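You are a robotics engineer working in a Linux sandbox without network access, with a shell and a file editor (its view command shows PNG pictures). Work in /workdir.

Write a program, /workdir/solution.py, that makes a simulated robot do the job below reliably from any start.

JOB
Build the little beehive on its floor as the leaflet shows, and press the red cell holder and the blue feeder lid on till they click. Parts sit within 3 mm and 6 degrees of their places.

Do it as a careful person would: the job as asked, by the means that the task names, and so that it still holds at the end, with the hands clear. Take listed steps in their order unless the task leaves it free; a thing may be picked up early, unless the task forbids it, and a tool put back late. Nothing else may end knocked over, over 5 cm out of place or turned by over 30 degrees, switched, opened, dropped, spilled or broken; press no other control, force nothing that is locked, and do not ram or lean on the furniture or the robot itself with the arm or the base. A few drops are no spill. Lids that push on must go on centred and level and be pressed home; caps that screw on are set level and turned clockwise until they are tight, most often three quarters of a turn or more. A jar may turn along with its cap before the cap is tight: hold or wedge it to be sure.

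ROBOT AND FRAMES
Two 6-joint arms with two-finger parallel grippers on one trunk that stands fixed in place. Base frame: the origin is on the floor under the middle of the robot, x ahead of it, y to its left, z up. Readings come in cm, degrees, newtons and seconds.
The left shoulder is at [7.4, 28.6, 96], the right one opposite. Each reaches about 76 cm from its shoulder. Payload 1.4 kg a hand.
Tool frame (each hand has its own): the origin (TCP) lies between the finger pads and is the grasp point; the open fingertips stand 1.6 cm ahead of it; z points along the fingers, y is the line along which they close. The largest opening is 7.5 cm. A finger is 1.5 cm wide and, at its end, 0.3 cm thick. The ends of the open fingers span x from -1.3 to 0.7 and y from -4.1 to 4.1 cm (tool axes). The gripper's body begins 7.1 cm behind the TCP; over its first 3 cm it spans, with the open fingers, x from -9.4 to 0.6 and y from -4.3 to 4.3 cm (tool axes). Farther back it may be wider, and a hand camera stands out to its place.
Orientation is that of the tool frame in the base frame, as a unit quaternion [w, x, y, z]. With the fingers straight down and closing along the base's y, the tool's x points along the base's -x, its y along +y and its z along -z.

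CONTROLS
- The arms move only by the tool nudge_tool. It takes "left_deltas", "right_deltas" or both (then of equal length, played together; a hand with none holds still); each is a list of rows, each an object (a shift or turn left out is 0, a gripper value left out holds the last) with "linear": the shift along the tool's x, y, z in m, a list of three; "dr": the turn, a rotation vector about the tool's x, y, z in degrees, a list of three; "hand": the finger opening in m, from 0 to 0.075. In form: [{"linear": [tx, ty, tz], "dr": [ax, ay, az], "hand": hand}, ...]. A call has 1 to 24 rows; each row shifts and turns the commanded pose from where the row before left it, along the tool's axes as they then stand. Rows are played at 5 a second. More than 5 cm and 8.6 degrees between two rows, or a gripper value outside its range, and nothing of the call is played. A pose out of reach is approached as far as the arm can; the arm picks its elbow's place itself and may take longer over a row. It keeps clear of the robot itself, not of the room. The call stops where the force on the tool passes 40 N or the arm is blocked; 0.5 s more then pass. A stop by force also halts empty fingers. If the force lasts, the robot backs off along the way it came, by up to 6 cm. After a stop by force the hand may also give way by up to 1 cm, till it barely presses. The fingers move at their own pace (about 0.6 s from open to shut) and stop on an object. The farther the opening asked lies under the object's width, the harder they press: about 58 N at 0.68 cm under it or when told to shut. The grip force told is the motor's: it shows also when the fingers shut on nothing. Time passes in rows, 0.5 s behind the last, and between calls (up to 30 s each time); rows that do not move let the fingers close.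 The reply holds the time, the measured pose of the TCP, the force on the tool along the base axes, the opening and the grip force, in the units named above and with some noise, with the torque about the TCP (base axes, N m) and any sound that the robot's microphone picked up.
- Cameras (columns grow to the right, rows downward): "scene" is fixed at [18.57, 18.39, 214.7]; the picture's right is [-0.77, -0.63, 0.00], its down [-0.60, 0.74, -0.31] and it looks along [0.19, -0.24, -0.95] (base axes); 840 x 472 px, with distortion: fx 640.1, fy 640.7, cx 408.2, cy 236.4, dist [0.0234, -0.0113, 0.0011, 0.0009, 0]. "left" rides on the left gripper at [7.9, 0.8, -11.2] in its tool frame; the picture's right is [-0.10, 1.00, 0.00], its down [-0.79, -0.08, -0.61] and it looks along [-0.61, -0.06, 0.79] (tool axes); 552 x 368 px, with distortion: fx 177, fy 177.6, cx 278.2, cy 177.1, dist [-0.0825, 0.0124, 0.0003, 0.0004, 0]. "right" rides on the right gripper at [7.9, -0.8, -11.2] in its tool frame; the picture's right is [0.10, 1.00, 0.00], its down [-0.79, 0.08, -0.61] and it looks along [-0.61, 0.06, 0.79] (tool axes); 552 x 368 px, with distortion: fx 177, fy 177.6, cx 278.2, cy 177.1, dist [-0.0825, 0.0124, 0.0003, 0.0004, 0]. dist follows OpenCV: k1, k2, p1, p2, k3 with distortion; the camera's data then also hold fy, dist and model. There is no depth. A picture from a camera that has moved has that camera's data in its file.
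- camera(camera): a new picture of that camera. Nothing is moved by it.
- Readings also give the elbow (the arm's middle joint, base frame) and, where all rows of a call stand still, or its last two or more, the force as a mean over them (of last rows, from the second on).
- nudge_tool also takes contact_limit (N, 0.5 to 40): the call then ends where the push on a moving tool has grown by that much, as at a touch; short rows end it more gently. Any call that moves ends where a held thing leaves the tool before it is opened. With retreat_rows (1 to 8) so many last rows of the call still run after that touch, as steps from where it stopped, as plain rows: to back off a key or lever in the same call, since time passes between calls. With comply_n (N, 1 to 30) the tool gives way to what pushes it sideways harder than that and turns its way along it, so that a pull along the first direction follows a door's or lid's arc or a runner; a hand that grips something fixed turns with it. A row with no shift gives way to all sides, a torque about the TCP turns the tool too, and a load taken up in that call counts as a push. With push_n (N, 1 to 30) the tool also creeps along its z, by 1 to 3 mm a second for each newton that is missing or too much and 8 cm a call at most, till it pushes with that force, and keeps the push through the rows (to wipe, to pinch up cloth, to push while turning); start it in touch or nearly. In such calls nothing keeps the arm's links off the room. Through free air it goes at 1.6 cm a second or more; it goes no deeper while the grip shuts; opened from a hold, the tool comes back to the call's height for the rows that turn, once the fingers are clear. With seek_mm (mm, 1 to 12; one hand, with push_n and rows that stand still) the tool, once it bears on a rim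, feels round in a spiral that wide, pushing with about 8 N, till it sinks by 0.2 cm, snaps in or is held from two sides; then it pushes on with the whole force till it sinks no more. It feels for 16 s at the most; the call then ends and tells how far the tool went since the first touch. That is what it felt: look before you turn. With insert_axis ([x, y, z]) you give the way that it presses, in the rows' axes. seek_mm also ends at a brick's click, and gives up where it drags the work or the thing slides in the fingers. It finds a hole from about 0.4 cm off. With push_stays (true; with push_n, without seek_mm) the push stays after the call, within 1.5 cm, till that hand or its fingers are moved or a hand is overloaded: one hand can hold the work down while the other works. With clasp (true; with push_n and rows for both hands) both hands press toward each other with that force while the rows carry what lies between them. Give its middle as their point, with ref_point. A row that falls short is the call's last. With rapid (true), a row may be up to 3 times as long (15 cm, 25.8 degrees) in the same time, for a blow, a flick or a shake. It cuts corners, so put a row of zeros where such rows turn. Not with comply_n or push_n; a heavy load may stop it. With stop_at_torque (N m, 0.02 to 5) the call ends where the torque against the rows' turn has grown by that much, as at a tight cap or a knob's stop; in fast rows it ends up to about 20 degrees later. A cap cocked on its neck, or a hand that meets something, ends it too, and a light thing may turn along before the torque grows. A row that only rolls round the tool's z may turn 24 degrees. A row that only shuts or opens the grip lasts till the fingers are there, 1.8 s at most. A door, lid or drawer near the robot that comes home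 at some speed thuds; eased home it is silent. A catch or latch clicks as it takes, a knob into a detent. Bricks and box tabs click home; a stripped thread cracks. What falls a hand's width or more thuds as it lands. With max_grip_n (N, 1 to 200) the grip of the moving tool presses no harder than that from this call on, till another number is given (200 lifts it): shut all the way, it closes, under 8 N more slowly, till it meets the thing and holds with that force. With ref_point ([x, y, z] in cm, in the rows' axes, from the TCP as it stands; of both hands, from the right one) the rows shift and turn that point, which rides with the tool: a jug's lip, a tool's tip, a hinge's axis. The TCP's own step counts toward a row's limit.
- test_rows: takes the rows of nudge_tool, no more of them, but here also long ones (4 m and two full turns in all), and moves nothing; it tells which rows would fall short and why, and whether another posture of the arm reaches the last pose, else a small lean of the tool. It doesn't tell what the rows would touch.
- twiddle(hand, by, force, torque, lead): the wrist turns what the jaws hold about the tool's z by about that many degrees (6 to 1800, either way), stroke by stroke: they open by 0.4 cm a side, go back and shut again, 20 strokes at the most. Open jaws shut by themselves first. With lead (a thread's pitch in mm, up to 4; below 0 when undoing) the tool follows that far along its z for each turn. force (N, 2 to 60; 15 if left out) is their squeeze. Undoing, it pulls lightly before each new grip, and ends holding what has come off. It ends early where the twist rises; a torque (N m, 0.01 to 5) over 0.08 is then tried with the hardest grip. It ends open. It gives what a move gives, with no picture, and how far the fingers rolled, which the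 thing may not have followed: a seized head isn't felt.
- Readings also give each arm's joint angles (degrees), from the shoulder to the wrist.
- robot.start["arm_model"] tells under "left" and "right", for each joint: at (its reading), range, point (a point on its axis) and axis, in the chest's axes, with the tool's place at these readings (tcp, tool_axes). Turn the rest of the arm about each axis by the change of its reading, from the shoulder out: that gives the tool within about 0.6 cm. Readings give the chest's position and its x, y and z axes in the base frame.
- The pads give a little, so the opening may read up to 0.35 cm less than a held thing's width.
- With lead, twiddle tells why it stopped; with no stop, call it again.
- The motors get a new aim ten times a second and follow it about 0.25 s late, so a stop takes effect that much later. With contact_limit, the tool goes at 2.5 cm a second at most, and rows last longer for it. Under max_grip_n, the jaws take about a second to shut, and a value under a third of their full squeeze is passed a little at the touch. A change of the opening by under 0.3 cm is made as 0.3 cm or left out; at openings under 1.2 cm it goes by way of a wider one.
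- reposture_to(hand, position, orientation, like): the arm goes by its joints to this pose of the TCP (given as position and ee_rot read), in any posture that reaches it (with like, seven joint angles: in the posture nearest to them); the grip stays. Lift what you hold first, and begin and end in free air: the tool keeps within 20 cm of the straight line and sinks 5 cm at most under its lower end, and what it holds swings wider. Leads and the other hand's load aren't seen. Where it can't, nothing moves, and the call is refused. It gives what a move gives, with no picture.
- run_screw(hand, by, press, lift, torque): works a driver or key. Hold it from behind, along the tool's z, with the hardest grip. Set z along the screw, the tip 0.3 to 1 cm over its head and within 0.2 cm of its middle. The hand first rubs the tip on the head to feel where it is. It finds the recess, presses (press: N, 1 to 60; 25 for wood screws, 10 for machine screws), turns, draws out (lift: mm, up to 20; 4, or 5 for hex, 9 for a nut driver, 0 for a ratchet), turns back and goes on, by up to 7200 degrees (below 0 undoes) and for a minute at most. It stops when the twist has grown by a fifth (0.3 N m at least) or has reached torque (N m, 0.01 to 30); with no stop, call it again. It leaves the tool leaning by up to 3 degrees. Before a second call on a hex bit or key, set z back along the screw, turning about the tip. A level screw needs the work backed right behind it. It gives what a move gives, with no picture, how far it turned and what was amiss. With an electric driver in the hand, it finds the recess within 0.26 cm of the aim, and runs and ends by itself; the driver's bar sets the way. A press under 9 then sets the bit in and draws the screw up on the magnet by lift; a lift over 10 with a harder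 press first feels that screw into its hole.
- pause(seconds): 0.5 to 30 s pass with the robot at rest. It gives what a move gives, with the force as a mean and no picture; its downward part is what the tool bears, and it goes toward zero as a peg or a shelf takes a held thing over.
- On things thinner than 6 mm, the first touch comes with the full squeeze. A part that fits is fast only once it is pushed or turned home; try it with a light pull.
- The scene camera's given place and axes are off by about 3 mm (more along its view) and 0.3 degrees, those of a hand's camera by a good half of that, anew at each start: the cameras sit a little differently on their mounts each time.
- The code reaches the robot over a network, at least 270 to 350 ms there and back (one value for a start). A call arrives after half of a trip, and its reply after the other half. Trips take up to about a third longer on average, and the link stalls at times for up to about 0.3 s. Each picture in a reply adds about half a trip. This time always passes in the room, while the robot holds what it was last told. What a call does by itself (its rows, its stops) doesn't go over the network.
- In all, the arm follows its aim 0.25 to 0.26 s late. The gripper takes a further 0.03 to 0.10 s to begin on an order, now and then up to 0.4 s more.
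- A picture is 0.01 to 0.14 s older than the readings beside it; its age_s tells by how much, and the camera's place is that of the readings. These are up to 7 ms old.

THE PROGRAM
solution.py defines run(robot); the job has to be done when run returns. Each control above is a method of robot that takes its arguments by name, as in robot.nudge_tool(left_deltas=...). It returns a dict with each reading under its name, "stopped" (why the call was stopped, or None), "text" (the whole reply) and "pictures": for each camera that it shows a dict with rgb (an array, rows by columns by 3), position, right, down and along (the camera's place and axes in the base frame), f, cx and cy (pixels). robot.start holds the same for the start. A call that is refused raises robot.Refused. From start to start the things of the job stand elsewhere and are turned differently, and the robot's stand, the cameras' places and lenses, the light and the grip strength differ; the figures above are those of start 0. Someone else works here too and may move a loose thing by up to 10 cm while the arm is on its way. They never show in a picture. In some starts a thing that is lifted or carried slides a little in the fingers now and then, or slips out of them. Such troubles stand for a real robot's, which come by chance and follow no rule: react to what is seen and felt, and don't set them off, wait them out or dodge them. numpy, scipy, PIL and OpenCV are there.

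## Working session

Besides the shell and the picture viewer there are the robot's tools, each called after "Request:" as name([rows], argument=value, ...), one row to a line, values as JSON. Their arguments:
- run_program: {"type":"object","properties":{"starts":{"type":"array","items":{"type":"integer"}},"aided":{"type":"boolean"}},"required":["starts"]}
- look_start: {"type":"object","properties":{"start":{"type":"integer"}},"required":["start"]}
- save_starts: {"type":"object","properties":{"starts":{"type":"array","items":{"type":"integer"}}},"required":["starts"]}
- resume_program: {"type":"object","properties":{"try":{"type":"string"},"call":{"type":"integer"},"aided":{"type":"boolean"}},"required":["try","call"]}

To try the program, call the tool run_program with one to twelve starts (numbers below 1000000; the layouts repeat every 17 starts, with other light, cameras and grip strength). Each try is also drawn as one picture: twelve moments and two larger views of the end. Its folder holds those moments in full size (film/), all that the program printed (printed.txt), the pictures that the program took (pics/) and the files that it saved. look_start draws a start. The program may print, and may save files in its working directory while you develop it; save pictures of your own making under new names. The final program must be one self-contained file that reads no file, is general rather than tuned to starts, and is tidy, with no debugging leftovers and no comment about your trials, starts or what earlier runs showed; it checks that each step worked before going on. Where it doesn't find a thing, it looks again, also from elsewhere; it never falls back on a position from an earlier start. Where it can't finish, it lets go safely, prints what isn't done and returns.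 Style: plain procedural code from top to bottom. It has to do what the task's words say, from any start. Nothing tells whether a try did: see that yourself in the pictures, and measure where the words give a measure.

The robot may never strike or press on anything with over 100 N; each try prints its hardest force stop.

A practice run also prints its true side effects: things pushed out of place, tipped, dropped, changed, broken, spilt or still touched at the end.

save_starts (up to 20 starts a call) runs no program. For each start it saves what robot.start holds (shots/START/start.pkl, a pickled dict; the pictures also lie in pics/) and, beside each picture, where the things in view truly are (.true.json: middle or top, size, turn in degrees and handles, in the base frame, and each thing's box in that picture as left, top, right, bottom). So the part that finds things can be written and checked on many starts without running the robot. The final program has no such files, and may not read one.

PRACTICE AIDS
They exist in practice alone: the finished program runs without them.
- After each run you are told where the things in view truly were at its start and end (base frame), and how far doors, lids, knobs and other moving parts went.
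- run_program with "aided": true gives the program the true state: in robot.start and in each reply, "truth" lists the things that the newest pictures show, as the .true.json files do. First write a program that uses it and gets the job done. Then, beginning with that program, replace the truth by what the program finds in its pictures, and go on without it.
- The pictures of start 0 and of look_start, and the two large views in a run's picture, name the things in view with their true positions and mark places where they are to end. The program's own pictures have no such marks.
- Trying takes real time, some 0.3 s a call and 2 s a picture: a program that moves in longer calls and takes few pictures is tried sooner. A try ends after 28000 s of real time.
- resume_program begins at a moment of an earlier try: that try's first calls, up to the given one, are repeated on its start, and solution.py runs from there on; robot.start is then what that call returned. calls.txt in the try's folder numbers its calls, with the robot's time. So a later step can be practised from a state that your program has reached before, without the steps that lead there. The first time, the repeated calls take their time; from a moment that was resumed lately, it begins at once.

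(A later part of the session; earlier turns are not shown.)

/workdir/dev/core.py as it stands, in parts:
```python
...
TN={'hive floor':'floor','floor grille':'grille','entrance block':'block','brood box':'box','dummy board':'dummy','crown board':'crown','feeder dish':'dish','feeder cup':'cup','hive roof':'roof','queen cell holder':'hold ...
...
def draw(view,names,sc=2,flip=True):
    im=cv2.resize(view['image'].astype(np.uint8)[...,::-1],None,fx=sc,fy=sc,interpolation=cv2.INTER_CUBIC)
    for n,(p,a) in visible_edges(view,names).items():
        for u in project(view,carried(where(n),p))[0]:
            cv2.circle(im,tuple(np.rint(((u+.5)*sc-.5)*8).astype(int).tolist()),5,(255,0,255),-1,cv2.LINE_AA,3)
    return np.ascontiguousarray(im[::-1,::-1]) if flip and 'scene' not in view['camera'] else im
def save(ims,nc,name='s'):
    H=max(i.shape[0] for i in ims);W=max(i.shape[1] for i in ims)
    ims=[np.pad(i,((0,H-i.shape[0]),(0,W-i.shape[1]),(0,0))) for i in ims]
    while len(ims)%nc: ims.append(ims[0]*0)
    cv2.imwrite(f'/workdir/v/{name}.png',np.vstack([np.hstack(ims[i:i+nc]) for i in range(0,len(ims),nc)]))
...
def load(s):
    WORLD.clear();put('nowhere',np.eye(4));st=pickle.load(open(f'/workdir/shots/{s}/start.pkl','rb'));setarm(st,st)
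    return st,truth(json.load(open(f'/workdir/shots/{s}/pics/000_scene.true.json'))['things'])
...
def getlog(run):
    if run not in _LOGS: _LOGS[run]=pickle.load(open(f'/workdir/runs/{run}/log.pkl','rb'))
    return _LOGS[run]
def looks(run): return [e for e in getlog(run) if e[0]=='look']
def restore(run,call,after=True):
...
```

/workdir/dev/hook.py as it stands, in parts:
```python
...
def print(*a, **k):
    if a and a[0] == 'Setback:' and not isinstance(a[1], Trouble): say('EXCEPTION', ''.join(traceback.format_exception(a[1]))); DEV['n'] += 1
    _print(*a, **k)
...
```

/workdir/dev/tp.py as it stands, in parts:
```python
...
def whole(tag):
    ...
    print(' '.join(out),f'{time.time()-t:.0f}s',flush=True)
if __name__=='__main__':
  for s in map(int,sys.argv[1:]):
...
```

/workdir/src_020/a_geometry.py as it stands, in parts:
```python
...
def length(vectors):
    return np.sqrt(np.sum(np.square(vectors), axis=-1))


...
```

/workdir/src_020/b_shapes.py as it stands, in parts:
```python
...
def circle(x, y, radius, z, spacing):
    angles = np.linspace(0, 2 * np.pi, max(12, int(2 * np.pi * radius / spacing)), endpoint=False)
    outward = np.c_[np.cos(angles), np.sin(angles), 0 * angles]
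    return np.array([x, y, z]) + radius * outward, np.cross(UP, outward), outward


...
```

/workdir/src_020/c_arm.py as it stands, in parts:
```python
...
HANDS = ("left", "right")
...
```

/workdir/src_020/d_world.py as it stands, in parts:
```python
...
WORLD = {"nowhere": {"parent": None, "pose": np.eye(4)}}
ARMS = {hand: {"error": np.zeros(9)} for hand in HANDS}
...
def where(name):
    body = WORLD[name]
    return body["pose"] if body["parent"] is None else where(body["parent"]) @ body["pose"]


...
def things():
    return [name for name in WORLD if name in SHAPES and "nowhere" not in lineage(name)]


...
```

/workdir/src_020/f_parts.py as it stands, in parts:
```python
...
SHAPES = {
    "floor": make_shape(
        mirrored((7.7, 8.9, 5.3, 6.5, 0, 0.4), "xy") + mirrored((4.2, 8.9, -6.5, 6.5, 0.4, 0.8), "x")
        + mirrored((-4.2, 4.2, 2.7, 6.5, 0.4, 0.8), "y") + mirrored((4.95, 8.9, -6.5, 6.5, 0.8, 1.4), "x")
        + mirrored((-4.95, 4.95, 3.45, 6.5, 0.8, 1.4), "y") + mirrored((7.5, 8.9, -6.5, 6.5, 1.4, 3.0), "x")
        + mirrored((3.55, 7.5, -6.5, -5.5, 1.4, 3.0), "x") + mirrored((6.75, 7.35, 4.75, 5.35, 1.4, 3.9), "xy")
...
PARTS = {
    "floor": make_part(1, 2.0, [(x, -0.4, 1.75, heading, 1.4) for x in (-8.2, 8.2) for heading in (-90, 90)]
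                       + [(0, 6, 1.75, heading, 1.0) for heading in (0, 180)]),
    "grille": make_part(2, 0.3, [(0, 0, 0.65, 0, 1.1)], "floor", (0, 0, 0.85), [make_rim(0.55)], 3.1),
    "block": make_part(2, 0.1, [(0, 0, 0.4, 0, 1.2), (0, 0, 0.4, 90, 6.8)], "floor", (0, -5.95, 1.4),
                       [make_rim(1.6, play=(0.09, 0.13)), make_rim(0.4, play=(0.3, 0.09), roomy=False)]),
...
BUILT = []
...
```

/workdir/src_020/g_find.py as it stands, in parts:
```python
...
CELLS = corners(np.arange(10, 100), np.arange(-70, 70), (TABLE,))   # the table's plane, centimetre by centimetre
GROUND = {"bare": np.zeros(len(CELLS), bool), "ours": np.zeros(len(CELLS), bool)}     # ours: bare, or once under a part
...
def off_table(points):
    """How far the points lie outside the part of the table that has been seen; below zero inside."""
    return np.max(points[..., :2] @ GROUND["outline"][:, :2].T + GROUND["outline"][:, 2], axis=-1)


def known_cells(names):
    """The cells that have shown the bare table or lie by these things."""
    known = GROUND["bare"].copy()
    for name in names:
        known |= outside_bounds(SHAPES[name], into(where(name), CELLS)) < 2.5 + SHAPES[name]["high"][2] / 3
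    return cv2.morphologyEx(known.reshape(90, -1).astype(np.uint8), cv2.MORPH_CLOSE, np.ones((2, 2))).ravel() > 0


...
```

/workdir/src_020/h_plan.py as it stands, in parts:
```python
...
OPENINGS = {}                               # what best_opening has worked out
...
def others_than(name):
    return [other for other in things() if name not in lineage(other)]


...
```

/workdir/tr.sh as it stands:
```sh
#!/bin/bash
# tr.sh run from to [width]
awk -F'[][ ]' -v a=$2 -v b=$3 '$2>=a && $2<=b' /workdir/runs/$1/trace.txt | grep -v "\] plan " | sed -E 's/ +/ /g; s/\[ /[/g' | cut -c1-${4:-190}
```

```bash
cd /workdir; echo ---19; ./tr.sh 020_start19 692 704 200; echo ---28; ./tr.sh 020_start28 280 322 230; echo ---23;  ./tr.sh 020_start23 378 412 230 | grep -v creep;  ./tr.sh 020_start23 518 546 230 | grep -v creep
```

```text
---19
[693 1494s] travel right [9. 53. 66. 41. -16. -49.] err [-0.03 -0.87 0.72 0.09 0.79 -0.51]
[694 1494s] look 0.4s all 0.83 r:0.26,0.3 | cup n97 s0.96 c0.98 e0.93 d0.09,0.0
[695 1497s] creep r ask [0.3 0.16 -2.81] got [0.37 0.2 -2.52] dq [0. 3.49 0. -2.82 -0.36 0. ] err [0.02 -0.38 0.1 -0.09 -0.05 -0. ]
[696 1500s] creep r ask [-0.1 -0.02 -0.29] got [-0.36 -0.09 -0.72] dq [0. 0. 0.69 -0.69 0. 0. ] err [-0.03 0.08 0.78 -0.43 0.01 -0. ]
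[697 1502s] creep r ask [0.28 0.05 0.43] got [0.67 0.07 0.95] dq [0. 0. -0.94 0.59 0. 0. ] err [-0.05 -0.05 -1.04 0.5 -0.01 0. ]
[698 1504s] creep r ask [-0.36 -0.04 -0.53] got [-0.58 -0.07 -0.83] dq [0. 0.53 0. 0.47 0. 0.39] err [0.01 0.12 0.38 -0.06 -0. 0.01]
[699 1504s] look 0.3s all 0.81 r:0.09,0.2 | cup n101 s0.95 c0.96 e0.92 d0.08,0.0
[700 1507s] creep r ask [0.32 0.05 -1.97] got [0.61 0.15 -1.53] dq [0. 2.48 0. -2.54 0. 0. ] err [0.05 -0.52 0.14 -0.55 0.02 -0. ]
[701 1509s] creep r ask [-0.32 -0.05 -0.44] got [-0.73 -0.07 -0.86] dq [0. 0. 0.97 -0.55 0. 0. ] err [0.06 0.13 0.57 0.08 0.01 0. ]
[702 1511s] creep r ask [0.42 0.05 0.34] got [0.87 0.14 0.8 ] dq [0. 0. -0.68 0. 0. -0.36] err [0.02 -0.06 -0.82 0.12 -0.01 -0.24]
[703 1513s] creep r ask [-0.44 -0.16 -0.4 ] got [-0.94 -0.23 -0.92] dq [0. 0. 0.75 0. 0.39 0.61] err [-0.02 0.08 0.88 -0.11 -0.08 0.27]
[703 1513s] TROUBLE the right hand is blocked
[704 1514s] bear 0 [1.0, -0.4, -0.5] [38.51 7.41 100.71]
---28
[281 667s] look 1.0s all 0.83 l:0.03,0.1 r:0.06,0.1 | box n767 s0.81 c0.75 e0.81 d0.08,0.2 MISS [0.05 -0.29 1.89 0.62 0.12 -0.14] | floor n208 s0.82 c0.63 e0.81 d0.03,0.2
[282 672s] creep r RU ask [-0.04 0.09 -0.48] got [-0.19 0.05 -0.57] dq [0. 0.67 0. -0.26 -0.31 0.2 ] err [-0.01 -0.05 0.05 0.39 -0.28 -0.1 ]
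[283 675s] creep r RU ask [0.15 0.04 0.11] got [0.12 -0.1 0.05] dq [0. 0. 0. -0.44 0.21 0. ] err [-0.06 0.02 0.01 0.24 0.17 0. ]
[284 678s] creep r RU ask [0.03 0.12 0.02] got [0.05 0.11 0.03] dq [0. 0. 0. -0.22 -0.3 0. ] err [0.02 0.02 -0.03 -0.01 0.12 -0. ]
[284 678s] poised box miss 0.280 h 0.49
[286 678s] look 0.9s all 0.82 l:0.04,0.0 r:0.06,0.1 | box n766 s0.80 c0.75 e0.80 d0.01,0.1 MISS [0.26 -0.11 1.41 1.12 0.11 -0.27] | floor n172 s0.71 c0.67 e0.72 d0.11,0.2
[287 682s] creep r RU ask [0. -0.05 0. ] got [0.02 -0.11 0.03] dq [0. 0. 0. 0. 0. -0.62] err [-0.06 -0.05 0.01 0.02 -0. -0.18]
[288 685s] creep r RU ask [-0. 0.03 -0. ] got [0.02 -0.01 0.01] dq [0. 0. 0. 0. 0. 0.39] err [-0.07 -0.02 0.01 0.01 -0.01 0.11]
[289 688s] creep r RU ask [0.02 0.02 -0.06] got [-0.07 -0.04 -0.2 ] dq [0. 0.12 0. -0.13 0. 0. ] err [0.01 0.1 0.02 0.24 -0.01 0. ]
[290 691s] creep r RU ask [0.07 0.06 0.05] got [0.03 0.09 0.04] dq [0. 0. 0. -0.25 0. 0. ] err [0.07 0. -0. 0.05 0.01 -0. ]
[290 691s] poised box miss 0.796 h 0.43
[292 691s] look 1.0s all 0.82 l:0.05,0.1 r:0.04,0.0 | box n770 s0.81 c0.80 e0.81 d0.01,0.0 MISS [0.2 -0.13 1.33 1.25 0.39 0.1 ] | floor n169 s0.70 c0.63 e0.71 d0.01,0.2
[293 696s] creep r RU ask [0.02 -0.05 0.01] got [0.01 -0.01 0.03] dq [0. 0. 0. 0. 0.2 0. ] err [0.09 0.01 -0.05 0.06 0.1 0. ]
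[293 696s] poised box miss 0.540 h 0.49
[295 696s] look 0.9s all 0.83 l:0.04,0.1 r:0.05,0.1 | box n766 s0.82 c0.76 e0.82 d0.00,0.0 MISS [0.13 -0.17 1.37 1.11 0.48 -0.1 ] | floor n177 s0.71 c0.66 e0.71 d0.02,0.0
[296 700s] creep r ask [-0.17 -0.13 -1.08] got [-0.12 -0.09 -0.96] dq [0. 1.42 0. 0. 0. 0. ] err [-0.03 -0.14 0.04 -0.17 -0.08 0.09]
[298 700s] look 1.0s all 0.82 l:0.06,0.1 r:0.04,0.1 | box n772 s0.82 c0.77 e0.82 d0.01,0.1 MISS [-0.03 0.15 0.48 1.95 1.03 -0.06] | floor n111 s0.82 c0.80 e0.75 d0.03,0.1
[299 704s] creep r ask [-0.1 -0.07 -0.56] got [0.07 0.08 -0.06] dq [0. 0.74 0. 0. 0. 0. ] err [0.02 -0.56 0.01 -0.39 -0. -0. ]
[301 704s] look 0.9s all 0.81 l:0.02,0.1 r:0.04,0.1 | box n765 s0.82 c0.82 e0.82 d0.01,0.0 MISS [0.02 0.02 0.42 1.66 0.95 -0.04] | floor n128 s0.77 c0.73 e0.75 d0.03,0.1
[301 704s] === pass_rim box None
[302 709s] creep r ask [-0.11 -0.09 -0.74] got [-0.06 -0.14 -0.15] dq [0. 0. 2.69 -4.03 0. 0. ] err [0.01 -0.66 -0.48 1.03 0.29 0. ]
[303 710s] grip right 3.5700000000000003 3.57 0.0
[304 712s] creep r ask [-0.01 -0.01 0.99] got [0.03 0.1 1.22] dq [0. -1.5 0. 0.74 0. 0. ] err [0.07 -0.26 -0.06 -0.01 -0.03 0. ]
[305 716s] creep r ask [0.08 0.06 3.21] got [0.02 0.07 3.55] dq [0. -3.1 -4.67 8.78 0. 0. ] err [0.02 -0.75 0.49 -0.36 -0.1 -0. ]
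[307 716s] look 0.9s all 0.83 l:0.12,0.4 r:0.13,0.5 | floor n133 s0.82 c0.78 e0.82 d0.16,0.4 | box n966 s0.82 c0.71 e0.82 d0.19,0.6 MISS [0.08 0.07 0.2 0.16 0.68 -0.56]
[307 716s] TROUBLE the box doesn't sit right
[308 719s] bear 0 [0.5, 0.0, -0.9] [49.69 5.46 92.89]
[309 720s] bear 0 [-0.4, 0.0, -0.2] [45.43 -7.39 90.63]
[311 726s] travel left [15. -32. 110. 78. 0. 0.] err [0.73 -0.88 -0.39 -0.12 0.87 0.91]
[313 731s] travel right [-15. -32. 110. 78. 0. 0.] err [0.26 -0.1 -0.27 -0.27 0.54 0.52]
[316 731s] look 2.0s all 0.82 l:0.51,1.9 r:0.54,1.5
[318 744s] travel right [30. 27. 90. 61. 2. -65.] err [-0.48 -0.08 0.41 0.47 -0.82 0.57]
[319 744s] look 0.5s all 0.91 r:0.88,0.7 | floor n419 s0.85 c0.48 e0.90 d0.14,0.1 | box n677 s0.91 c0.82 e0.91 d0.19,0.9 MISS [-0.1 0.03 0.18 0.31 0.01 -0.03]
[320 748s] creep r ask [0.29 0.86 -2.65] got [0.2 0.74 -2.96] dq [0.73 1.53 3.75 -6.43 -0.51 -0.6 ] err [-0.13 0.62 -0.17 0.34 -0.09 0.1 ]
[321 750s] creep r ask [0.11 0.05 0.36] got [0.12 0.07 0.37] dq [0. -0.58 0. 0. 0. -0.35] err [0.03 -0.02 0.02 -0.08 0.03 0.05]
[322 750s] look 0.5s all 0.81 r:0.08,0.1 | floor n459 s0.75 c0.40 e0.79 d0.00,0.1 | box n713 s0.80 c0.80 e0.80 d0.03,0.1 MISS [-0.1 0.05 0.19 0.19 0.03 -0. ]
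---23
[381 895s] look 1.0s all 0.80 l:0.03,0.1 r:0.05,0.2 | frame 2 n126 s0.88 c0.81 e0.86 d0.09,0.4 MISS [0.07 0.16 1.67 0.11 -0.02 0.39] | floor n337 s0.73 c0.45 e0.78 d0.02,0.0 | box n989 s0.84 c0.81 e0.79 d0.01,0.1
[382 900s] poised frame 2 miss 0.449 h 0.40
[384 900s] look 1.1s all 0.80 l:0.04,0.1 r:0.04,0.1 | frame 2 n116 s0.89 c0.81 e0.87 d0.03,0.2 MISS [-0.13 -0.04 1.42 -0.05 0.09 -0.04] | floor n340 s0.70 c0.37 e0.78 d0.02,0.0 | box n995 s0.84 c0.81 e0.80 d0.02,0.0
[387 904s] look 1.0s all 0.81 l:0.02,0.1 r:0.04,0.1 | frame 2 n87 s0.95 c0.82 e0.92 d0.05,0.2 MISS [0.02 0.12 0.59 1.07 -0.87 -0.08] | floor n330 s0.68 c0.37 e0.79 d0.01,0.0 | box n994 s0.85 c0.83 e0.82 d0.00,0.1
[387 904s] === pass_rim frame 2 None
[390 913s] grip right 2.5 2.49 0.0
[394 918s] look 1.1s all 0.81 l:0.04,0.1 r:0.08,0.1 | floor n347 s0.74 c0.41 e0.80 d0.02,0.0 | box n1050 s0.84 c0.79 e0.81 d0.01,0.0 | frame 2 n139 s0.95 c0.98 e0.93 d0.23,2.4 MISS [0.01 0.51 0.19 -2.08 0.28 -0.22]
[394 918s] TROUBLE the frame 2 doesn't sit right
[395 922s] bear 0 [2.0, 0.3, 0.8] [38.51 14.22 97.97]
[396 923s] bear 0 [1.7, 2.1, -0.2] [34.77 -2.77 90.87]
[398 929s] travel left [15. -32. 110. 78. 0. 0.] err [-0.23 -0.78 -0.05 -0.38 0.43 0.19]
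[400 935s] travel right [-15. -32. 110. 78. 0. 0.] err [0.21 -0.46 -0.45 -0.11 -0.51 0. ]
[403 935s] look 2.1s all 0.84 l:0.30,1.4 r:0.44,1.5
[405 946s] travel left [-44. 26. 89. 47. 19. 42.] err [0.11 -0.25 0.52 0.06 -0.34 -0.36]
[406 946s] look 0.7s all 0.80 l:0.76,2.4 | floor n129 s0.70 c0.64 e0.81 d0.18,0.2 | box n659 s0.88 c0.68 e0.83 d0.08,0.1 | frame 2 n124 s0.91 c0.98 e0.89 d0.11,1.4 MISS [0.01 0.4 0.29 -0.77 0.64 -0.07]
[409 952s] look 0.5s all 0.79 l:0.10,0.3 | floor n109 s0.59 c0.63 e0.79 d0.00,0.0 | box n601 s0.86 c0.67 e0.82 d0.01,0.2 | frame 2 n120 s0.93 c0.97 e0.90 d0.02,0.3 MISS [-0.01 0.36 0.28 -0.47 0.46 -0.11]
[412 960s] grip left 0 1.47 60.1
[519 1155s] look 1.0s all 0.79 l:0.04,0.1 r:0.07,0.1 | frame 3 n94 s0.95 c0.85 e0.92 d0.01,0.1 MISS [0.04 0.1 0.73 1.38 -0.95 0.13] | floor n310 s0.69 c0.47 e0.77 d0.01,0.1 | box n930 s0.83 c0.80 e0.79 d0.02,0.0
[522 1160s] look 1.1s all 0.79 l:0.01,0.0 r:0.01,0.1 | frame 3 n91 s0.97 c0.83 e0.93 d0.05,0.1 MISS [0.04 0.17 0.37 1.65 -1.14 0.13] | floor n322 s0.72 c0.43 e0.76 d0.01,0.0 | box n918 s0.83 c0.81 e0.77 d0.00,0.0
[522 1160s] === pass_rim frame 3 None
[524 1166s] grip right 2.9 2.88 0.2
[528 1171s] look 1.1s all 0.80 l:0.02,0.1 r:0.11,0.1 | floor n301 s0.74 c0.46 e0.78 d0.00,0.1 | box n1000 s0.83 c0.80 e0.79 d0.01,0.1 | frame 3 n154 s0.95 c0.97 e0.93 d0.15,2.0 MISS [-0.04 0.46 0.22 -1.44 0.6 -0.32]
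[528 1171s] TROUBLE the frame 3 doesn't sit right
[529 1175s] bear 0 [-1.0, 0.4, -0.3] [41.62 14.15 98.46]
[530 1176s] bear 0 [-0.4, -0.7, -0.4] [37.61 -2.8 91.37]
[532 1182s] travel left [15. -32. 110. 78. 0. 0.] err [-0.52 -0.72 -0.53 -0.1 0.02 -0.41]
[534 1187s] travel right [-15. -32. 110. 78. 0. 0.] err [0.49 -0.85 -0.27 -0.23 -0.19 -0. ]
[537 1187s] look 1.9s all 0.84 l:0.24,1.4 r:0.44,1.5
[539 1198s] travel left [-41. 31. 82. 50. 20. 45.] err [0.24 -0.33 0.31 0.27 -0.27 -0.26]
[540 1198s] look 0.7s all 0.80 l:0.65,2.4 | floor n149 s0.71 c0.68 e0.80 d0.12,0.2 | box n607 s0.84 c0.68 e0.80 d0.09,0.1 | frame 3 n141 s0.91 c0.98 e0.89 d0.08,0.9 MISS [-0.05 0.39 0.29 -0.59 0.31 -0.35]
[542 1202s] look 0.5s all 0.75 l:0.14,0.2 | floor n133 s0.65 c0.58 e0.76 d0.03,0.0 | box n578 s0.82 c0.67 e0.78 d0.02,0.1 | frame 3 n122 s0.87 c0.97 e0.85 d0.02,0.4 MISS [-0.06 0.46 0.28 -1.01 0.22 -0.39]
[544 1207s] grip left 0 1.47 60.6
```

```bash
cd /workdir/dev; export OMP_NUM_THREADS=1 OPENBLAS_NUM_THREADS=1; cat tru.py; python - <<'E'
from core import *
for c in (394,406,409,528,540):
    e=next(e for e in looks('020_start23') if e[1]>=c)
    print(c,[(t['name'][:9],t['centre'],t['yaw'],t['foot_top_z'],t.get('tilt')) for t in e[7] if t['name'] in('brood box','comb frame') and t['centre'][2]>80 and abs(t['centre'][1])<14])
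last=None
for e in looks('020_start28'):
    for t in e[7]:
        if t['name'] not in TN and t['name']!='comb frame':
            if last is None: last={}
            k=(t['centre'],t.get('yaw'))
            if last.get(t['name'])!=k: print(e[1],t['name'],k,t.get('size'));last[t['name']]=k
E
```

```text
from core import *
run,name=sys.argv[1:3];a,b=map(int,sys.argv[3:5]);car=PARTS[name]['carrier']
def tr(T,n):
    t=[x for x in T if TN.get(x['name'])==n]
    return t and t[0]
for e in looks(run):
    if a<=e[1]<=b and e[8]==1:
        t,c=tr(e[7],name),tr(e[7],car or name);WORLD.clear();WORLD.update(e[4][0])
        mid=carried(where(name),(SHAPES[name]['low']+SHAPES[name]['high'])/2)
        print(e[1],WORLD[name]['parent'],t and (t['centre'],t['foot_top_z'],t['yaw'],t['tilt']),'fit',mid,f'{yaw_of(where(name)):.0f} {tilt_of(where(name)):.1f} |',c and (c['centre'],c['yaw'],c['tilt']))
394 [('brood box', [37.7, -1.7, 81.9], 1.0, [77.0, 86.7], 0), ('comb fram', [34.6, -1.8, 82.1], 0.0, [78.3, 85.9], 0), ('comb fram', [31.7, -1.8, 82.1], 0.0, [78.3, 85.9], 0)]
406 [('brood box', [37.7, -1.7, 81.9], 1.0, [77.0, 86.7], 0), ('comb fram', [34.6, -1.8, 82.1], 0.0, [78.3, 85.9], 0), ('comb fram', [31.7, -1.8, 82.1], 0.0, [78.3, 85.9], 0)]
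409 [('brood box', [37.7, -1.7, 81.9], 1.0, [77.0, 86.7], 0), ('comb fram', [34.6, -1.8, 82.1], 0.0, [78.3, 85.9], 0), ('comb fram', [31.7, -1.8, 82.1], 0.0, [78.3, 85.9], 0)]
528 [('brood box', [37.7, -1.7, 81.9], 1.0, [77.0, 86.7], 0), ('comb fram', [37.7, -1.7, 82.1], 0.0, [78.3, 85.9], 0), ('comb fram', [34.6, -1.8, 82.1], 1.0, [78.3, 85.9], 0), ('comb fram', [31.7, -1.8, 82.1], 0.0, [78.3, 85.9], 0)]
540 [('brood box', [37.7, -1.7, 81.9], 1.0, [77.0, 86.7], 0), ('comb fram', [37.7, -1.7, 82.1], 0.0, [78.3, 85.9], 0), ('comb fram', [34.6, -1.8, 82.1], 1.0, [78.3, 85.9], 0), ('comb fram', [31.7, -1.8, 82.1], 0.0, [78.3, 85.9], 0)]
7 bowl hood ([44.0, 46.5, 77.4], -90.0) [7.2, 7.2, 6.8]
14 float ([44.0, 37.0, 75.1], -90.0) [5.0, 5.0, 2.3]
28 cream spout ([61.4, 39.0, 76.2], -90.0) [11.4, 17.2, 4.5]
90 bowl hood ([45.7, 46.7, 77.4], -95.0) [7.2, 7.2, 6.8]
841 beehive leaflet ([90.9, -10.2, 87.3], -95.0) [42.0, 19.3, 26.5]
```

```bash
cd /workdir; ./tr.sh 020_start28 14 100 200 | grep -v "creep"; cd dev; python - <<'E'
from core import *
for e in looks('020_start28'):
    if e[1]<100: print(e[1],[t['centre'] for t in e[7] if t['name']=='bowl hood'],end=' ')
E
```

```text
[14 31s] look 2.3s all 0.82 l:0.23,0.8 r:0.53,0.8
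[14 31s] site [46. -16. 74.] -90.00000000000001 ['grille', 'dish', 'block', 'holder']
[16 57s] travel left [-43. 53. 72. 26. 24. 33.] err [-0.01 -0.8 0.65 0.76 -0.81 -0.21]
[17 57s] look 0.5s all 0.78 l:1.45,0.4 | grille n166 s0.77 c0.90 e0.77 d0.33,0.0
[20 63s] look 0.3s all 0.78 l:0.06,0.2 | grille n171 s0.80 c0.72 e0.79 d0.03,0.2
[22 68s] grip left 0 1.08 53.3
[24 71s] look 0.4s all 0.78 l:0.08,0.1 | grille n133 s0.87 c0.67 e0.86 d0.07,0.6
[24 71s] === pick grille None
[27 83s] travel left [-7. 52. 72. 19. -5. -9.] err [-0.14 -0.65 0.42 0.96 0.64 0.38]
[28 83s] look 0.5s all 0.81 l:0.63,1.0 | grille n132 s0.89 c0.64 e0.88 d0.03,0.4
[34 98s] grip left 3.2800000000000002 3.29 0.1
[37 103s] look 0.2s all 0.77 l:0.14,0.2 | grille n183 s0.87 c0.84 e0.86 d0.30,0.0
[37 103s] === set_down grille None
[40 114s] travel left [-55. 62. 57. 19. 15. 13.] err [0.05 -0.98 1.02 0.16 -0.4 -0.18]
[41 114s] look 0.6s all 0.63 l:0.76,1.5 | dish n370 s0.17 c0.05 e0.19 d0.53,0.0
[41 114s] look BOLD2.5 0.7s all 0.67 l:0.76,1.5 | dish n312 s0.26 c0.01 e0.28 d3.46,0.0
[41 114s] look BOLD5 0.7s all 0.66 l:0.77,1.4 | dish n312 s0.24 c0.02 e0.26 d3.41,0.0
[41 114s] TROUBLE the dish isn't where it was expected
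[42 118s] bear 0 [1.6, -0.9, -0.1] [38.88 -22.27 81.36]
[43 120s] bear 0 [0.2, 0.0, 0.6] [27.91 -21.18 107.04]
[46 129s] travel left [15. -32. 110. 78. 0. 0.] err [0.24 -1.03 0.03 -0.42 0.36 0.61]
[48 132s] travel right [-15. -32. 110. 78. 0. 0.] err [0.03 -0.34 -0.3 0.25 0.37 -0.49]
[51 132s] look 2.1s all 0.76 l:0.75,1.8 r:0.55,0.9
[51 132s] find dish 3 1.07 None [42.31 -18.5 74. ] 26 tilt 0
[54 154s] travel left [-44. 47. 77. 19. 32. 31.] err [0.12 -1.17 1.24 0.03 -0.61 -0.24]
[56 159s] travel right [-6. 24. 99. 44. -21. 25.] err [-0.24 -0.31 -0.05 0.46 0.55 -0.44]
[58 159s] look 1.3s all 0.83 l:1.29,1.6 r:0.79,0.6
[58 159s] find dish 2 1.22 None [42.33 -18.54 74. ] 16 tilt 0
[60 174s] travel left [4. 42. 82. 19. 35. 34.] err [-0.03 -0.66 -0.22 0.36 -0.55 0.05]
[62 181s] travel right [46. 45. 87. -7. 20. 94.] err [-0.31 -0.84 0.39 0.45 -0.73 -0.49]
[64 181s] look 1.2s all 0.86 l:0.58,0.9 r:0.57,1.4
[64 181s] find grille 2 1.09 None [64.79 24.03 74. ] 1 tilt 0
[64 181s] site [46. -16. 74.] -90.00000000000001 ['dish', 'block', 'holder']
[67 207s] travel right [-15. -32. 110. 78. 0. 0.] err [-0.05 -0.33 0.02 -0.55 -0.05 0.01]
[70 215s] travel left [-55. 59. 60. 25. -7. -12.] err [-0.13 -1.5 1.37 0.11 0.32 0.51]
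[71 215s] look 0.5s all 0.83 l:0.77,0.7 | dish n388 s0.95 c0.67 e0.95 d0.09,0.0
[73 218s] look 0.4s all 0.83 l:0.10,0.1 | dish n361 s0.87 c0.67 e0.86 d0.05,0.0
[75 224s] grip left 0 5.89 52.6
[77 227s] look 0.4s all 0.82 l:0.06,0.2 | dish n303 s0.94 c0.64 e0.93 d0.08,2.1
[77 227s] === pick dish None
[81 243s] travel left [36. 25. 115. 34. 34. 76.] err [0.04 0.29 -0.79 0.55 -0.84 0.02]
[82 243s] look 0.5s all 0.85 l:0.85,1.0 | dish n301 s0.95 c0.20 e0.94 d0.06,0.2
[87 255s] grip left 8.09 7.49 0.1
[90 260s] look 0.3s all 0.88 l:0.21,0.4 | dish n410 s0.93 c0.62 e0.92 d0.04,0.0
[90 260s] === set_down dish None
[92 269s] travel right [15. 51. 70. 55. 1. 84.] err [-0.27 -0.59 0.48 0.29 -0.52 -0.65]
[93 269s] look 0.5s all 0.87 r:0.62,1.1 | block n82 s1.00 c0.90 e0.96 d0.09,0.2
[95 273s] look 0.4s all 0.87 r:0.12,0.2 | block n85 s1.00 c0.93 e0.96 d0.00,0.1
[97 279s] grip right 0 1.1 53.4
[99 282s] look 0.4s all 0.86 r:0.10,0.1 | block n43 s1.00 c0.92 e0.93 d0.14,0.7
[99 282s] === pick block None
7 [[44.0, 46.5, 77.4]] 14 [] 17 [] 20 [] 24 [] 28 [] 37 [] 41 [] 41 [] 41 [] 51 [[44.0, 46.5, 77.4]] 58 [] 64 [] 71 [] 73 [] 77 [] 82 [[44.0, 46.5, 77.4]] 90 [[45.7, 46.7, 77.4]] 93 [[45.7, 46.7, 77.4]] 95 [[45.7, 46.7, 77.4]] 99 [[45.7, 46.7, 77.4]] 
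```

```bash
cd /workdir/dev; export OMP_NUM_THREADS=1 OPENBLAS_NUM_THREADS=1; cat > d45.py <<'E'
from core import *
run='020_start28'
V,e=restore(run,90);print(where('dish')[:3,3],where('left'),ARMS['left']['joints'])
ims=[draw(V[0],things(),1)]
V,e=restore(run,82);ims.append(draw(V[0],things(),1))
V,e=restore(run,51);ims.append(draw(V[0],things(),1)[:368,150:702]);ims.append(draw(V[1],things(),1))
known=known_cells(things());m=np.dstack([GROUND['bare']*255,known*150,(off_table(CELLS)>-1.5)*255]).reshape(90,-1,3).astype(np.uint8)
m=cv2.resize(m[::-1,::-1],None,fx=4,fy=4,interpolation=cv2.INTER_NEAREST)
for p in ((44,46.5),(44,37),(61.4,39)): cv2.circle(m,(int((69-p[1])*4+2),int((99-p[0])*4+2)),12,(255,255,255),1)
V,e=restore(run,90);p=where('dish')[:2,3];cv2.circle(m,(int((69-p[1])*4+2),int((99-p[0])*4+2)),12,(0,0,0),2)
ims.append(m);save(ims,2)
E
python d45.py
```

```text
[38.4  46.06 74.  ] [[-0.56  0.7   0.44 38.16]
 [ 0.56  0.72 -0.42 46.91]
 [-0.61  0.01 -0.79 81.87]
 [ 0.    0.    0.    1.  ]] [ 36.6   26.45 112.66  34.79  34.71  76.2 ]
```

View /workdir/v/s.png

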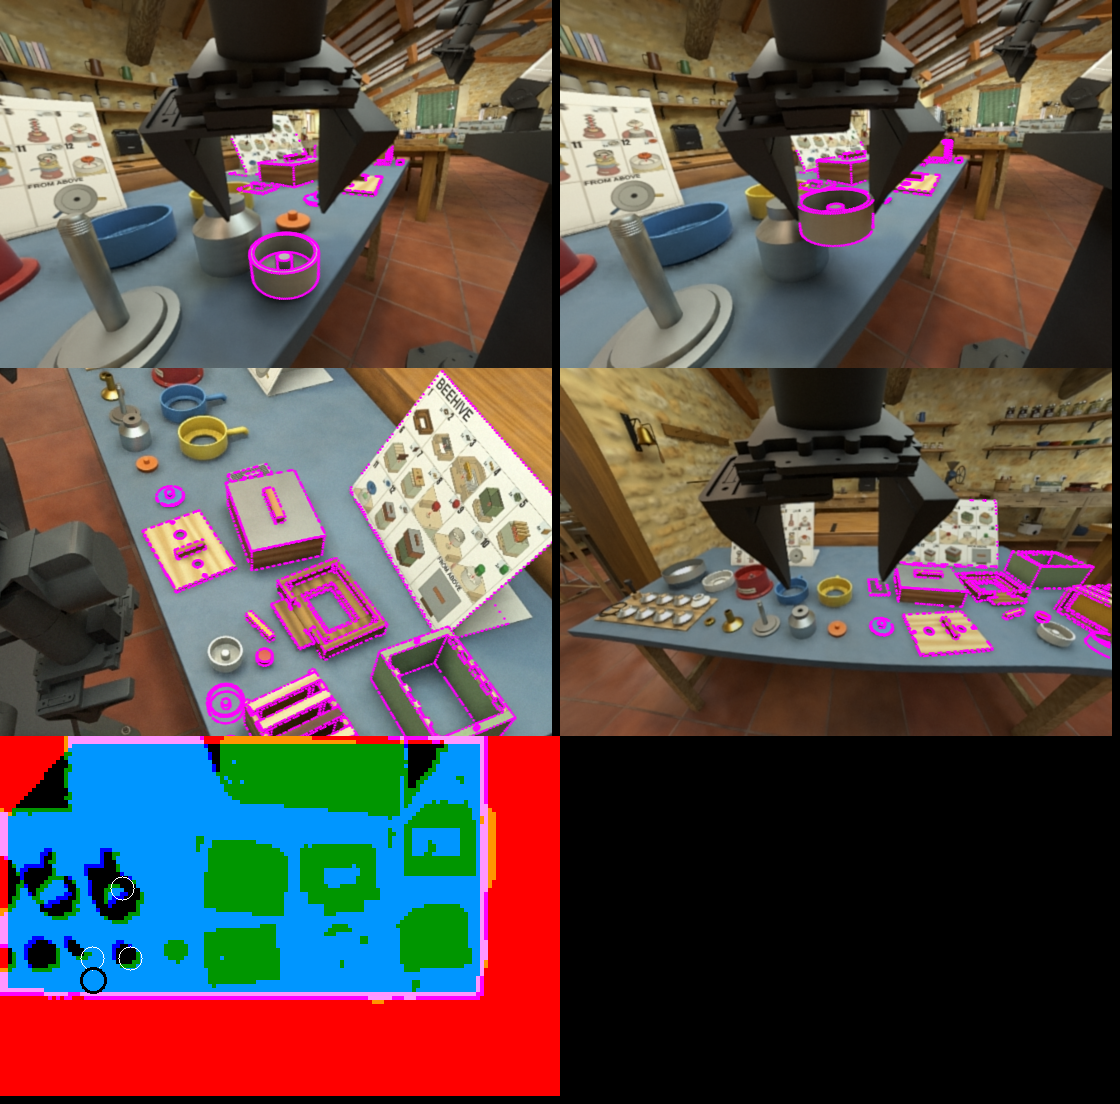

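```bash
cd /workdir/dev; export OMP_NUM_THREADS=1 OPENBLAS_NUM_THREADS=1; python - <<'E'
from core import *
for s in range(17):
    th={}
    for f in glob.glob(f'/workdir/shots/{s}/pics/*.true.json'):
        for t in json.load(open(f))['things']: th[t['name']+str(t['centre'])]=t
    own=[t for t in th.values() if t['name'] in TN or t['name']=='comb frame']
    oth=[t for t in th.values() if not(t['name'] in TN or t['name']=='comb frame' or 'beehive' in t['name'])]
    print(s,'own y',min(t['centre'][1] for t in own),max(t['centre'][1] for t in own),'x',min(t['centre'][0] for t in own),max(t['centre'][0] for t in own),[(t['name'][:10],t['centre'][:2],max(t['size'][:2]),t['size'][2]) for t in sorted(oth,key=lambda t:abs(t['centre'][1])) if abs(t['centre'][1])<58])
E
```

```text
0 own y -46.1 28.3 x 36.3 64.3 []
1 own y -33.2 31.5 x 31.5 62.2 []
2 own y -35.4 36.8 x 30.6 60.4 []
3 own y -34.0 35.4 x 24.4 51.7 []
4 own y -42.1 31.6 x 29.3 59.6 [('bowl hood', [34.0, 51.5], 7.2, 6.8)]
5 own y -36.2 36.5 x 27.0 60.8 []
6 own y -35.1 38.2 x 30.9 62.0 []
7 own y -41.5 32.1 x 28.1 62.3 []
8 own y -34.5 39.0 x 41.5 69.7 [('bowl hood', [44.0, 56.5], 7.2, 6.8)]
9 own y -38.3 36.8 x 28.3 64.3 []
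10 own y -37.0 33.7 x 29.0 56.5 []
11 own y -46.1 24.9 x 37.5 70.9 []
12 own y -35.8 38.1 x 35.3 61.2 [('float', [39.0, 47.0], 5.0, 2.3)]
13 own y -42.7 23.4 x 26.5 59.9 []
14 own y -35.7 35.9 x 23.3 59.1 [('float', [29.0, 47.0], 5.0, 2.3)]
15 own y -40.2 32.0 x 42.2 66.7 []
16 own y -37.0 35.5 x 32.1 64.8 []
```

```bash
cd /workdir/dev; export OMP_NUM_THREADS=1 OPENBLAS_NUM_THREADS=1; python - <<'E'
from core import *
import os
for run in sorted(os.listdir('/workdir/runs')):
    if run[:3] not in ('016','017','019','020') or not os.path.exists(f'/workdir/runs/{run}/log.pkl'): continue
    th={};ys=[];my=[]
    for e in looks(run):
        for t in e[7] or []:
            if not(t['name'] in TN or t['name']=='comb frame' or 'beehive' in t['name']): th.setdefault(t['name'],[t['centre'],None])[1]=t['centre']
        W=e[4][0]
        if e[1]<20: y0=max(W[n]['pose'][1,3]+SHAPES[n]['high'][:2].max() for n in W if n in PARTS and W[n]['parent'] is None)
        my+=[W[n]['pose'][1,3] for n in W if n in PARTS and W[n]['parent'] is None]
    print(run,int(run.split('start')[1])%17,f'own edge {y0:.0f} max spot y {max(my):.0f}',[(n[:10],v[0][:2],round(length(np.subtract(*v)),1)) for n,v in sorted(th.items(),key=lambda p:abs(p[1][0][1]))[:4]])
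E
```

```text
016_start1 1 own edge 35 max spot y 38 [('float', [39.0, 47.0], np.float64(0.0)), ('cream spou', [56.4, 49.0], np.float64(0.0)), ('bowl hood', [39.0, 56.5], np.float64(0.0))]
016_start10 10 own edge 37 max spot y 40 [('float', [34.0, 47.0], np.float64(0.0)), ('cream spou', [51.4, 49.0], np.float64(0.0)), ('bowl hood', [34.0, 56.5], np.float64(0.0)), ('milk spout', [51.4, 64.0], np.float64(0.0))]
016_start11 11 own edge 28 max spot y 25 [('float', [44.0, 37.0], np.float64(0.0)), ('cream spou', [61.4, 39.0], np.float64(0.0)), ('bowl hood', [44.0, 46.5], np.float64(0.0))]
016_start16 16 own edge 39 max spot y 36 [('float', [39.0, 47.0], np.float64(0.0)), ('cream spou', [56.4, 49.0], np.float64(0.0))]
016_start2 2 own edge 40 max spot y 38 [('float', [34.0, 47.0], np.float64(0.0)), ('cream spou', [51.4, 49.0], np.float64(0.0)), ('bowl hood', [34.0, 56.5], np.float64(0.0)), ('milk spout', [51.4, 64.0], np.float64(0.0))]
016_start4 4 own edge 36 max spot y 33 [('float', [34.0, 42.0], np.float64(0.0)), ('cream spou', [51.4, 44.0], np.float64(0.0)), ('bowl hood', [34.0, 51.5], np.float64(0.0)), ('milk spout', [51.4, 59.0], np.float64(0.0))]
016_start7 7 own edge 35 max spot y 32 [('float', [34.0, 42.0], np.float64(0.0)), ('cream spou', [51.4, 44.0], np.float64(0.0)), ('bowl hood', [34.0, 51.5], np.float64(0.0)), ('milk spout', [51.4, 59.0], np.float64(0.0))]
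016_start9 9 own edge 41 max spot y 38 [('float', [34.0, 47.0], np.float64(0.0)), ('cream spou', [51.4, 49.0], np.float64(0.0)), ('bowl hood', [34.0, 56.5], np.float64(0.0))]
017_start34 0 own edge 31 max spot y 28 [('float', [39.0, 37.0], np.float64(0.0)), ('cream spou', [56.4, 39.0], np.float64(0.0)), ('bowl hood', [39.0, 46.5], np.float64(0.0))]
017_start35 1 own edge 35 max spot y 36 [('float', [39.0, 47.0], np.float64(0.0)), ('cream spou', [56.4, 49.0], np.float64(0.0)), ('bowl hood', [39.0, 56.5], np.float64(0.0)), ('milk spout', [56.4, 64.0], np.float64(0.0))]
017_start39 5 own edge 39 max spot y 38 [('float', [29.0, 47.0], np.float64(0.0)), ('cream spou', [46.4, 49.0], np.float64(0.0)), ('bowl hood', [29.0, 56.5], np.float64(0.0))]
017_start41 7 own edge 35 max spot y 33 [('float', [34.0, 42.0], np.float64(0.0)), ('cream spou', [51.4, 44.0], np.float64(0.0)), ('bowl hood', [34.0, 51.5], np.float64(0.0)), ('bowl base', [34.0, 62.5], np.float64(0.0))]
017_start45 11 own edge 28 max spot y 25 [('float', [44.0, 37.0], np.float64(0.0)), ('cream spou', [61.4, 39.0], np.float64(0.0)), ('bowl hood', [44.0, 46.5], np.float64(0.0)), ('milk spout', [61.4, 54.0], np.float64(0.0))]
019_start1 1 own edge 35 max spot y 56 [('float', [39.0, 47.0], np.float64(0.0)), ('cream spou', [56.4, 49.0], np.float64(0.0)), ('bowl hood', [39.0, 56.5], np.float64(0.0))]
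019_start4 4 own edge 36 max spot y 33 [('float', [34.0, 42.0], np.float64(0.0)), ('cream spou', [51.4, 44.0], np.float64(0.0))]
019_start9 9 own edge 41 max spot y 56 [('float', [34.0, 47.0], np.float64(0.0)), ('cream spou', [51.4, 49.0], np.float64(0.0)), ('bowl hood', [34.0, 56.5], np.float64(0.0)), ('milk spout', [51.4, 64.0], np.float64(0.0))]
020_start18 1 own edge 35 max spot y 38 [('float', [39.0, 47.0], np.float64(0.0)), ('cream spou', [56.4, 49.0], np.float64(0.3)), ('bowl hood', [39.0, 56.5], np.float64(0.0)), ('milk spout', [56.4, 64.0], np.float64(0.0))]
020_start19 2 own edge 40 max spot y 37 [('float', [34.0, 47.0], np.float64(0.0)), ('cream spou', [51.4, 49.0], np.float64(0.0)), ('bowl hood', [34.0, 56.5], np.float64(0.0)), ('milk spout', [51.4, 64.0], np.float64(0.0))]
020_start21 4 own edge 35 max spot y 34 [('float', [34.0, 42.0], np.float64(0.0)), ('cream spou', [51.4, 44.0], np.float64(0.0)), ('bowl hood', [34.0, 51.5], np.float64(0.0)), ('milk spout', [51.4, 59.0], np.float64(0.0))]
020_start23 6 own edge 41 max spot y 38 [('float', [34.0, 47.0], np.float64(0.0)), ('cream spou', [51.4, 49.0], np.float64(0.0)), ('bowl hood', [34.0, 56.5], np.float64(0.0))]
020_start25 8 own edge 42 max spot y 40 [('float', [44.0, 47.0], np.float64(0.0)), ('cream spou', [61.4, 49.0], np.float64(0.0)), ('bowl hood', [44.0, 56.5], np.float64(0.0)), ('milk spout', [61.4, 64.0], np.float64(0.0))]
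020_start28 11 own edge 28 max spot y 46 [('float', [44.0, 37.0], np.float64(0.0)), ('cream spou', [61.4, 39.0], np.float64(0.0)), ('bowl hood', [44.0, 46.5], np.float64(1.7))]
020_start32 15 own edge 35 max spot y 32 [('float', [44.0, 42.0], np.float64(0.0)), ('cream spou', [61.4, 44.0], np.float64(0.0)), ('bowl hood', [44.0, 51.5], np.float64(0.0)), ('milk spout', [61.4, 59.0], np.float64(0.0))]
```

```bash
cd /workdir/dev; export OMP_NUM_THREADS=1 OPENBLAS_NUM_THREADS=1; cat ed.py; cat > tp2.py <<'E'
from tp import *
def setrun(run):
    g=next(g for g in getlog(run) if g[0]=='ground');W,A=copy.deepcopy(g[3])[:2]
    WORLD.clear();WORLD.update(W);BUILT.clear();GROUND.clear();GROUND.update(copy.deepcopy(g[2]));OPENINGS.clear()
    for h in HANDS: ARMS[h].clear();ARMS[h].update(A[h])
    GROUND['ours']=known_cells(others_than('leaflet'))
    th={}
    for e in looks(run):
        for t in e[7] or []:
            if not(t['name'] in TN or t['name']=='comb frame' or 'beehive' in t['name']): th.setdefault(t['name'],t)
    return th
import tp
_cs=choose_spot
def cs(n,site,*a):
    p=_cs(n,site,*a)
    if p is not None: NEAR.append((n,round(min(length(np.subtract(t['centre'][:2],p[:2,3]))-min(t['size'][:2])/2 for t in TH.values())-SHAPES[n]['high'][:2].max())))
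    return p
tp.choose_spot=cs
if __name__=='__main__':
    for run in sys.argv[1:]:
        TH=setrun(run);NEAR=[];whole(f"{run[4:]}({int(run.split('start')[1])%17})");print('    near',[x for x in NEAR if x[1]<14],flush=True)
E
A="017_start34 020_start18 020_start19 020_start21 017_start39 020_start23 017_start41"; B="020_start25 016_start9 016_start10 020_start28 020_start32 016_start16"
(python tp2.py $A > /tmp/o1.txt 2>&1 &  python tp2.py $B > /tmp/o2.txt 2>&1; wait); cat /tmp/o1.txt /tmp/o2.txt | tee /tmp/before.txt
```

```text
def sub(f,a,b,n=1):
    f='/workdir/'+f;s=open(f).read(); assert s.count(a)>=1,(f,a); assert n==0 or s.count(a)==n,(f,a,s.count(a)); open(f,'w').write(s.replace(a,b))
def span(f,a,b,new):
    f='/workdir/'+f;s=open(f).read();i=s.index(a);j=s.index(b,i) if b else len(s);open(f,'w').write(s[:i]+new+s[j:])
start34(0) site 42,-10,0 12s gr>42,26 di>34,-26 bl>52,-46 floor r1 sl0 gr:l3/30 bl:r1/8 bo:r1/30 fr:r5/8 fr:r1/15 fr:r1/15 fr:r1/22 du:r5/30 cr:r2/22 ho:r1/15 di:r1/8 cu:r1/15 li:l4/30 ro:l4/52 16s
    near [('grille', 4)]
start18(1) site 42,-4,-15 9s gr>52,36 di>66,38 ho>50,-38 floor r2 sl0 gr:l1/22 bl:r2/15 bo:r1/30 fr:r5/15 fr:r1/22 fr:r1/22 fr:r1/22 du:r5/30 cr:r4/38 ho:r1/22 di:l2/45 cu:r2/8 li:l2/22 ro:l3/45 13s
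    near [('grille', 3), ('dish', 6)]
start19(2) site 42,-4,120 16s gr>52,12 bl>48,24 ho>52,-20 cu>58,-20 floor r1 sl0 gr:l1/22 bl:l1/22 bo:r0/8 fr:r5/15 fr:r1/15 fr:r1/15 fr:r1/15 du:r5/15 cr:l4/15 ho:r1/15 di:r1/15 cu:r1/22 li:l4/30 ro:l6/60 24s
    near []
start21(4) site 44,-12,-75 13s gr>58,2 di>66,34 ho>46,-44 floor r1 sl0 gr:l2/38 bl:r1/15 bo:r0/8 fr:r5/15 fr:r1/15 fr:r1/15 fr:r1/15 du:r4/15 cr:r2/15 ho:r1/8 di:l2/38 cu:r2/30 li:l4/30 ro:l2/52 17s
    near [('dish', 9)]
start39(5) site 38,-6,-30 11s gr>66,38 di>28,34 bl>60,-40 ho>52,-38 floor r0 sl0 gr:l3/38 bl:r2/22 bo:r0/8 fr:r6/8 fr:r2/8 fr:r3/8 fr:r2/8 du:r6/8 cr:l2/22 ho:r1/8 di:l1/15 cu:r3/38 li:l2/15 ro:l2/30 16s
    near [('grille', 12), ('dish', 8)]
start23(6) site 36,-2,0 15s gr>30,34 di>50,-26 bl>46,16 floor l1 sl0 gr:l2/0 bl:l2/8 bo:r1/30 fr:r6/15 fr:r2/15 fr:r2/15 fr:r1/15 du:r5/22 cr:l2/8 ho:r1/15 di:r1/7 cu:r1/22 li:l2/15 ro:l2/30 18s
    near [('grille', 6)]
start41(7) site 46,-10,-60 11s gr>32,-40 bl>66,30 ho>32,-32 floor r1 sl0 gr:r1/7 bl:l3/38 bo:r1/30 fr:r5/15 fr:r1/15 fr:r1/15 fr:r1/22 du:r4/22 cr:r2/15 ho:r2/15 di:r2/15 cu:r2/15 li:l4/30 ro:l3/52 16s
    near [('block', 11)]
start25(8) site 46,-4,-90 6s gr>56,-24 di>54,34 bl>40,32 ho>58,-16 floor r2 sl0 gr:r1/15 bl:l1/15 bo:r1/45 fr:r6/30 fr:r2/30 fr:r2/22 fr:r1/22 du:r4/22 cr:l2/38 ho:r3/22 di:l1/30 cu:r1/22 li:l2/22 ro:l16/52 9s
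    near [('dish', 8), ('block', 10)]
start9(9) site 38,-4,0 12s gr>34,28 di>66,40 floor r1 sl0 gr:l2/8 [block 100->32,28,0 c20 sl0] bl:l6/15 bo:r0/22 fr:r5/15 fr:r1/15 fr:r1/15 fr:r1/22 du:r5/22 cr:l2/22 ho:r7/30 di:l2/38 cu:r1/15 li:l2/15 ro:l4/38 16s
    near [('grille', 12), ('dish', 8), ('block', 13)]
start10(10) site 36,-4,-90 13s gr>66,38 di>42,32 bl>48,-16 floor l1 sl0 gr:l2/45 bl:r2/8 bo:r0/8 fr:r7/15 fr:r2/8 fr:r2/8 fr:r1/8 du:r4/8 cr:l3/15 ho:r1/8 di:l1/7 cu:r4/7 li:l2/15 ro:l3/38 16s
    near [('grille', 8), ('dish', 11)]
start28(11) site 46,-16,-90 10s gr>64,24 di>40,46 bl>38,-46 ho>58,-32 floor r1 sl0 gr:l3/45 bl:r1/22 bo:r2/45 fr:r5/22 fr:r1/15 fr:r1/15 fr:r1/15 du:r4/15 cr:r2/30 ho:r1/15 di:l2/45 cu:r2/22 li:l6/38 ro:r11/60 15s
    near [('grille', 5), ('dish', -3)]
start32(15) site 46,-6,180 11s gr>56,30 bl>56,20 ho>38,30 floor r1 sl0 gr:l2/30 bl:l2/22 bo:r1/30 fr:r8/38 fr:r2/30 fr:r2/22 fr:r1/22 du:r4/15 cr:l2/38 ho:l2/22 di:r1/22 cu:r2/30 li:l5/38 ro:l17/52 14s
    near [('grille', 5), ('holder', 10)]
start16(16) site 44,-6,165 8s gr>60,28 di>36,34 bl>52,26 ho>54,-20 floor r1 sl0 gr:l2/22 bl:l1/15 bo:r1/38 fr:r5/30 fr:r2/22 fr:r1/22 fr:r1/15 du:r4/15 cr:l6/7 ho:r1/8 di:l2/38 cu:r3/30 li:l4/38 ro:l2/38 14s
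    near [('grille', 11), ('dish', 8)]
```

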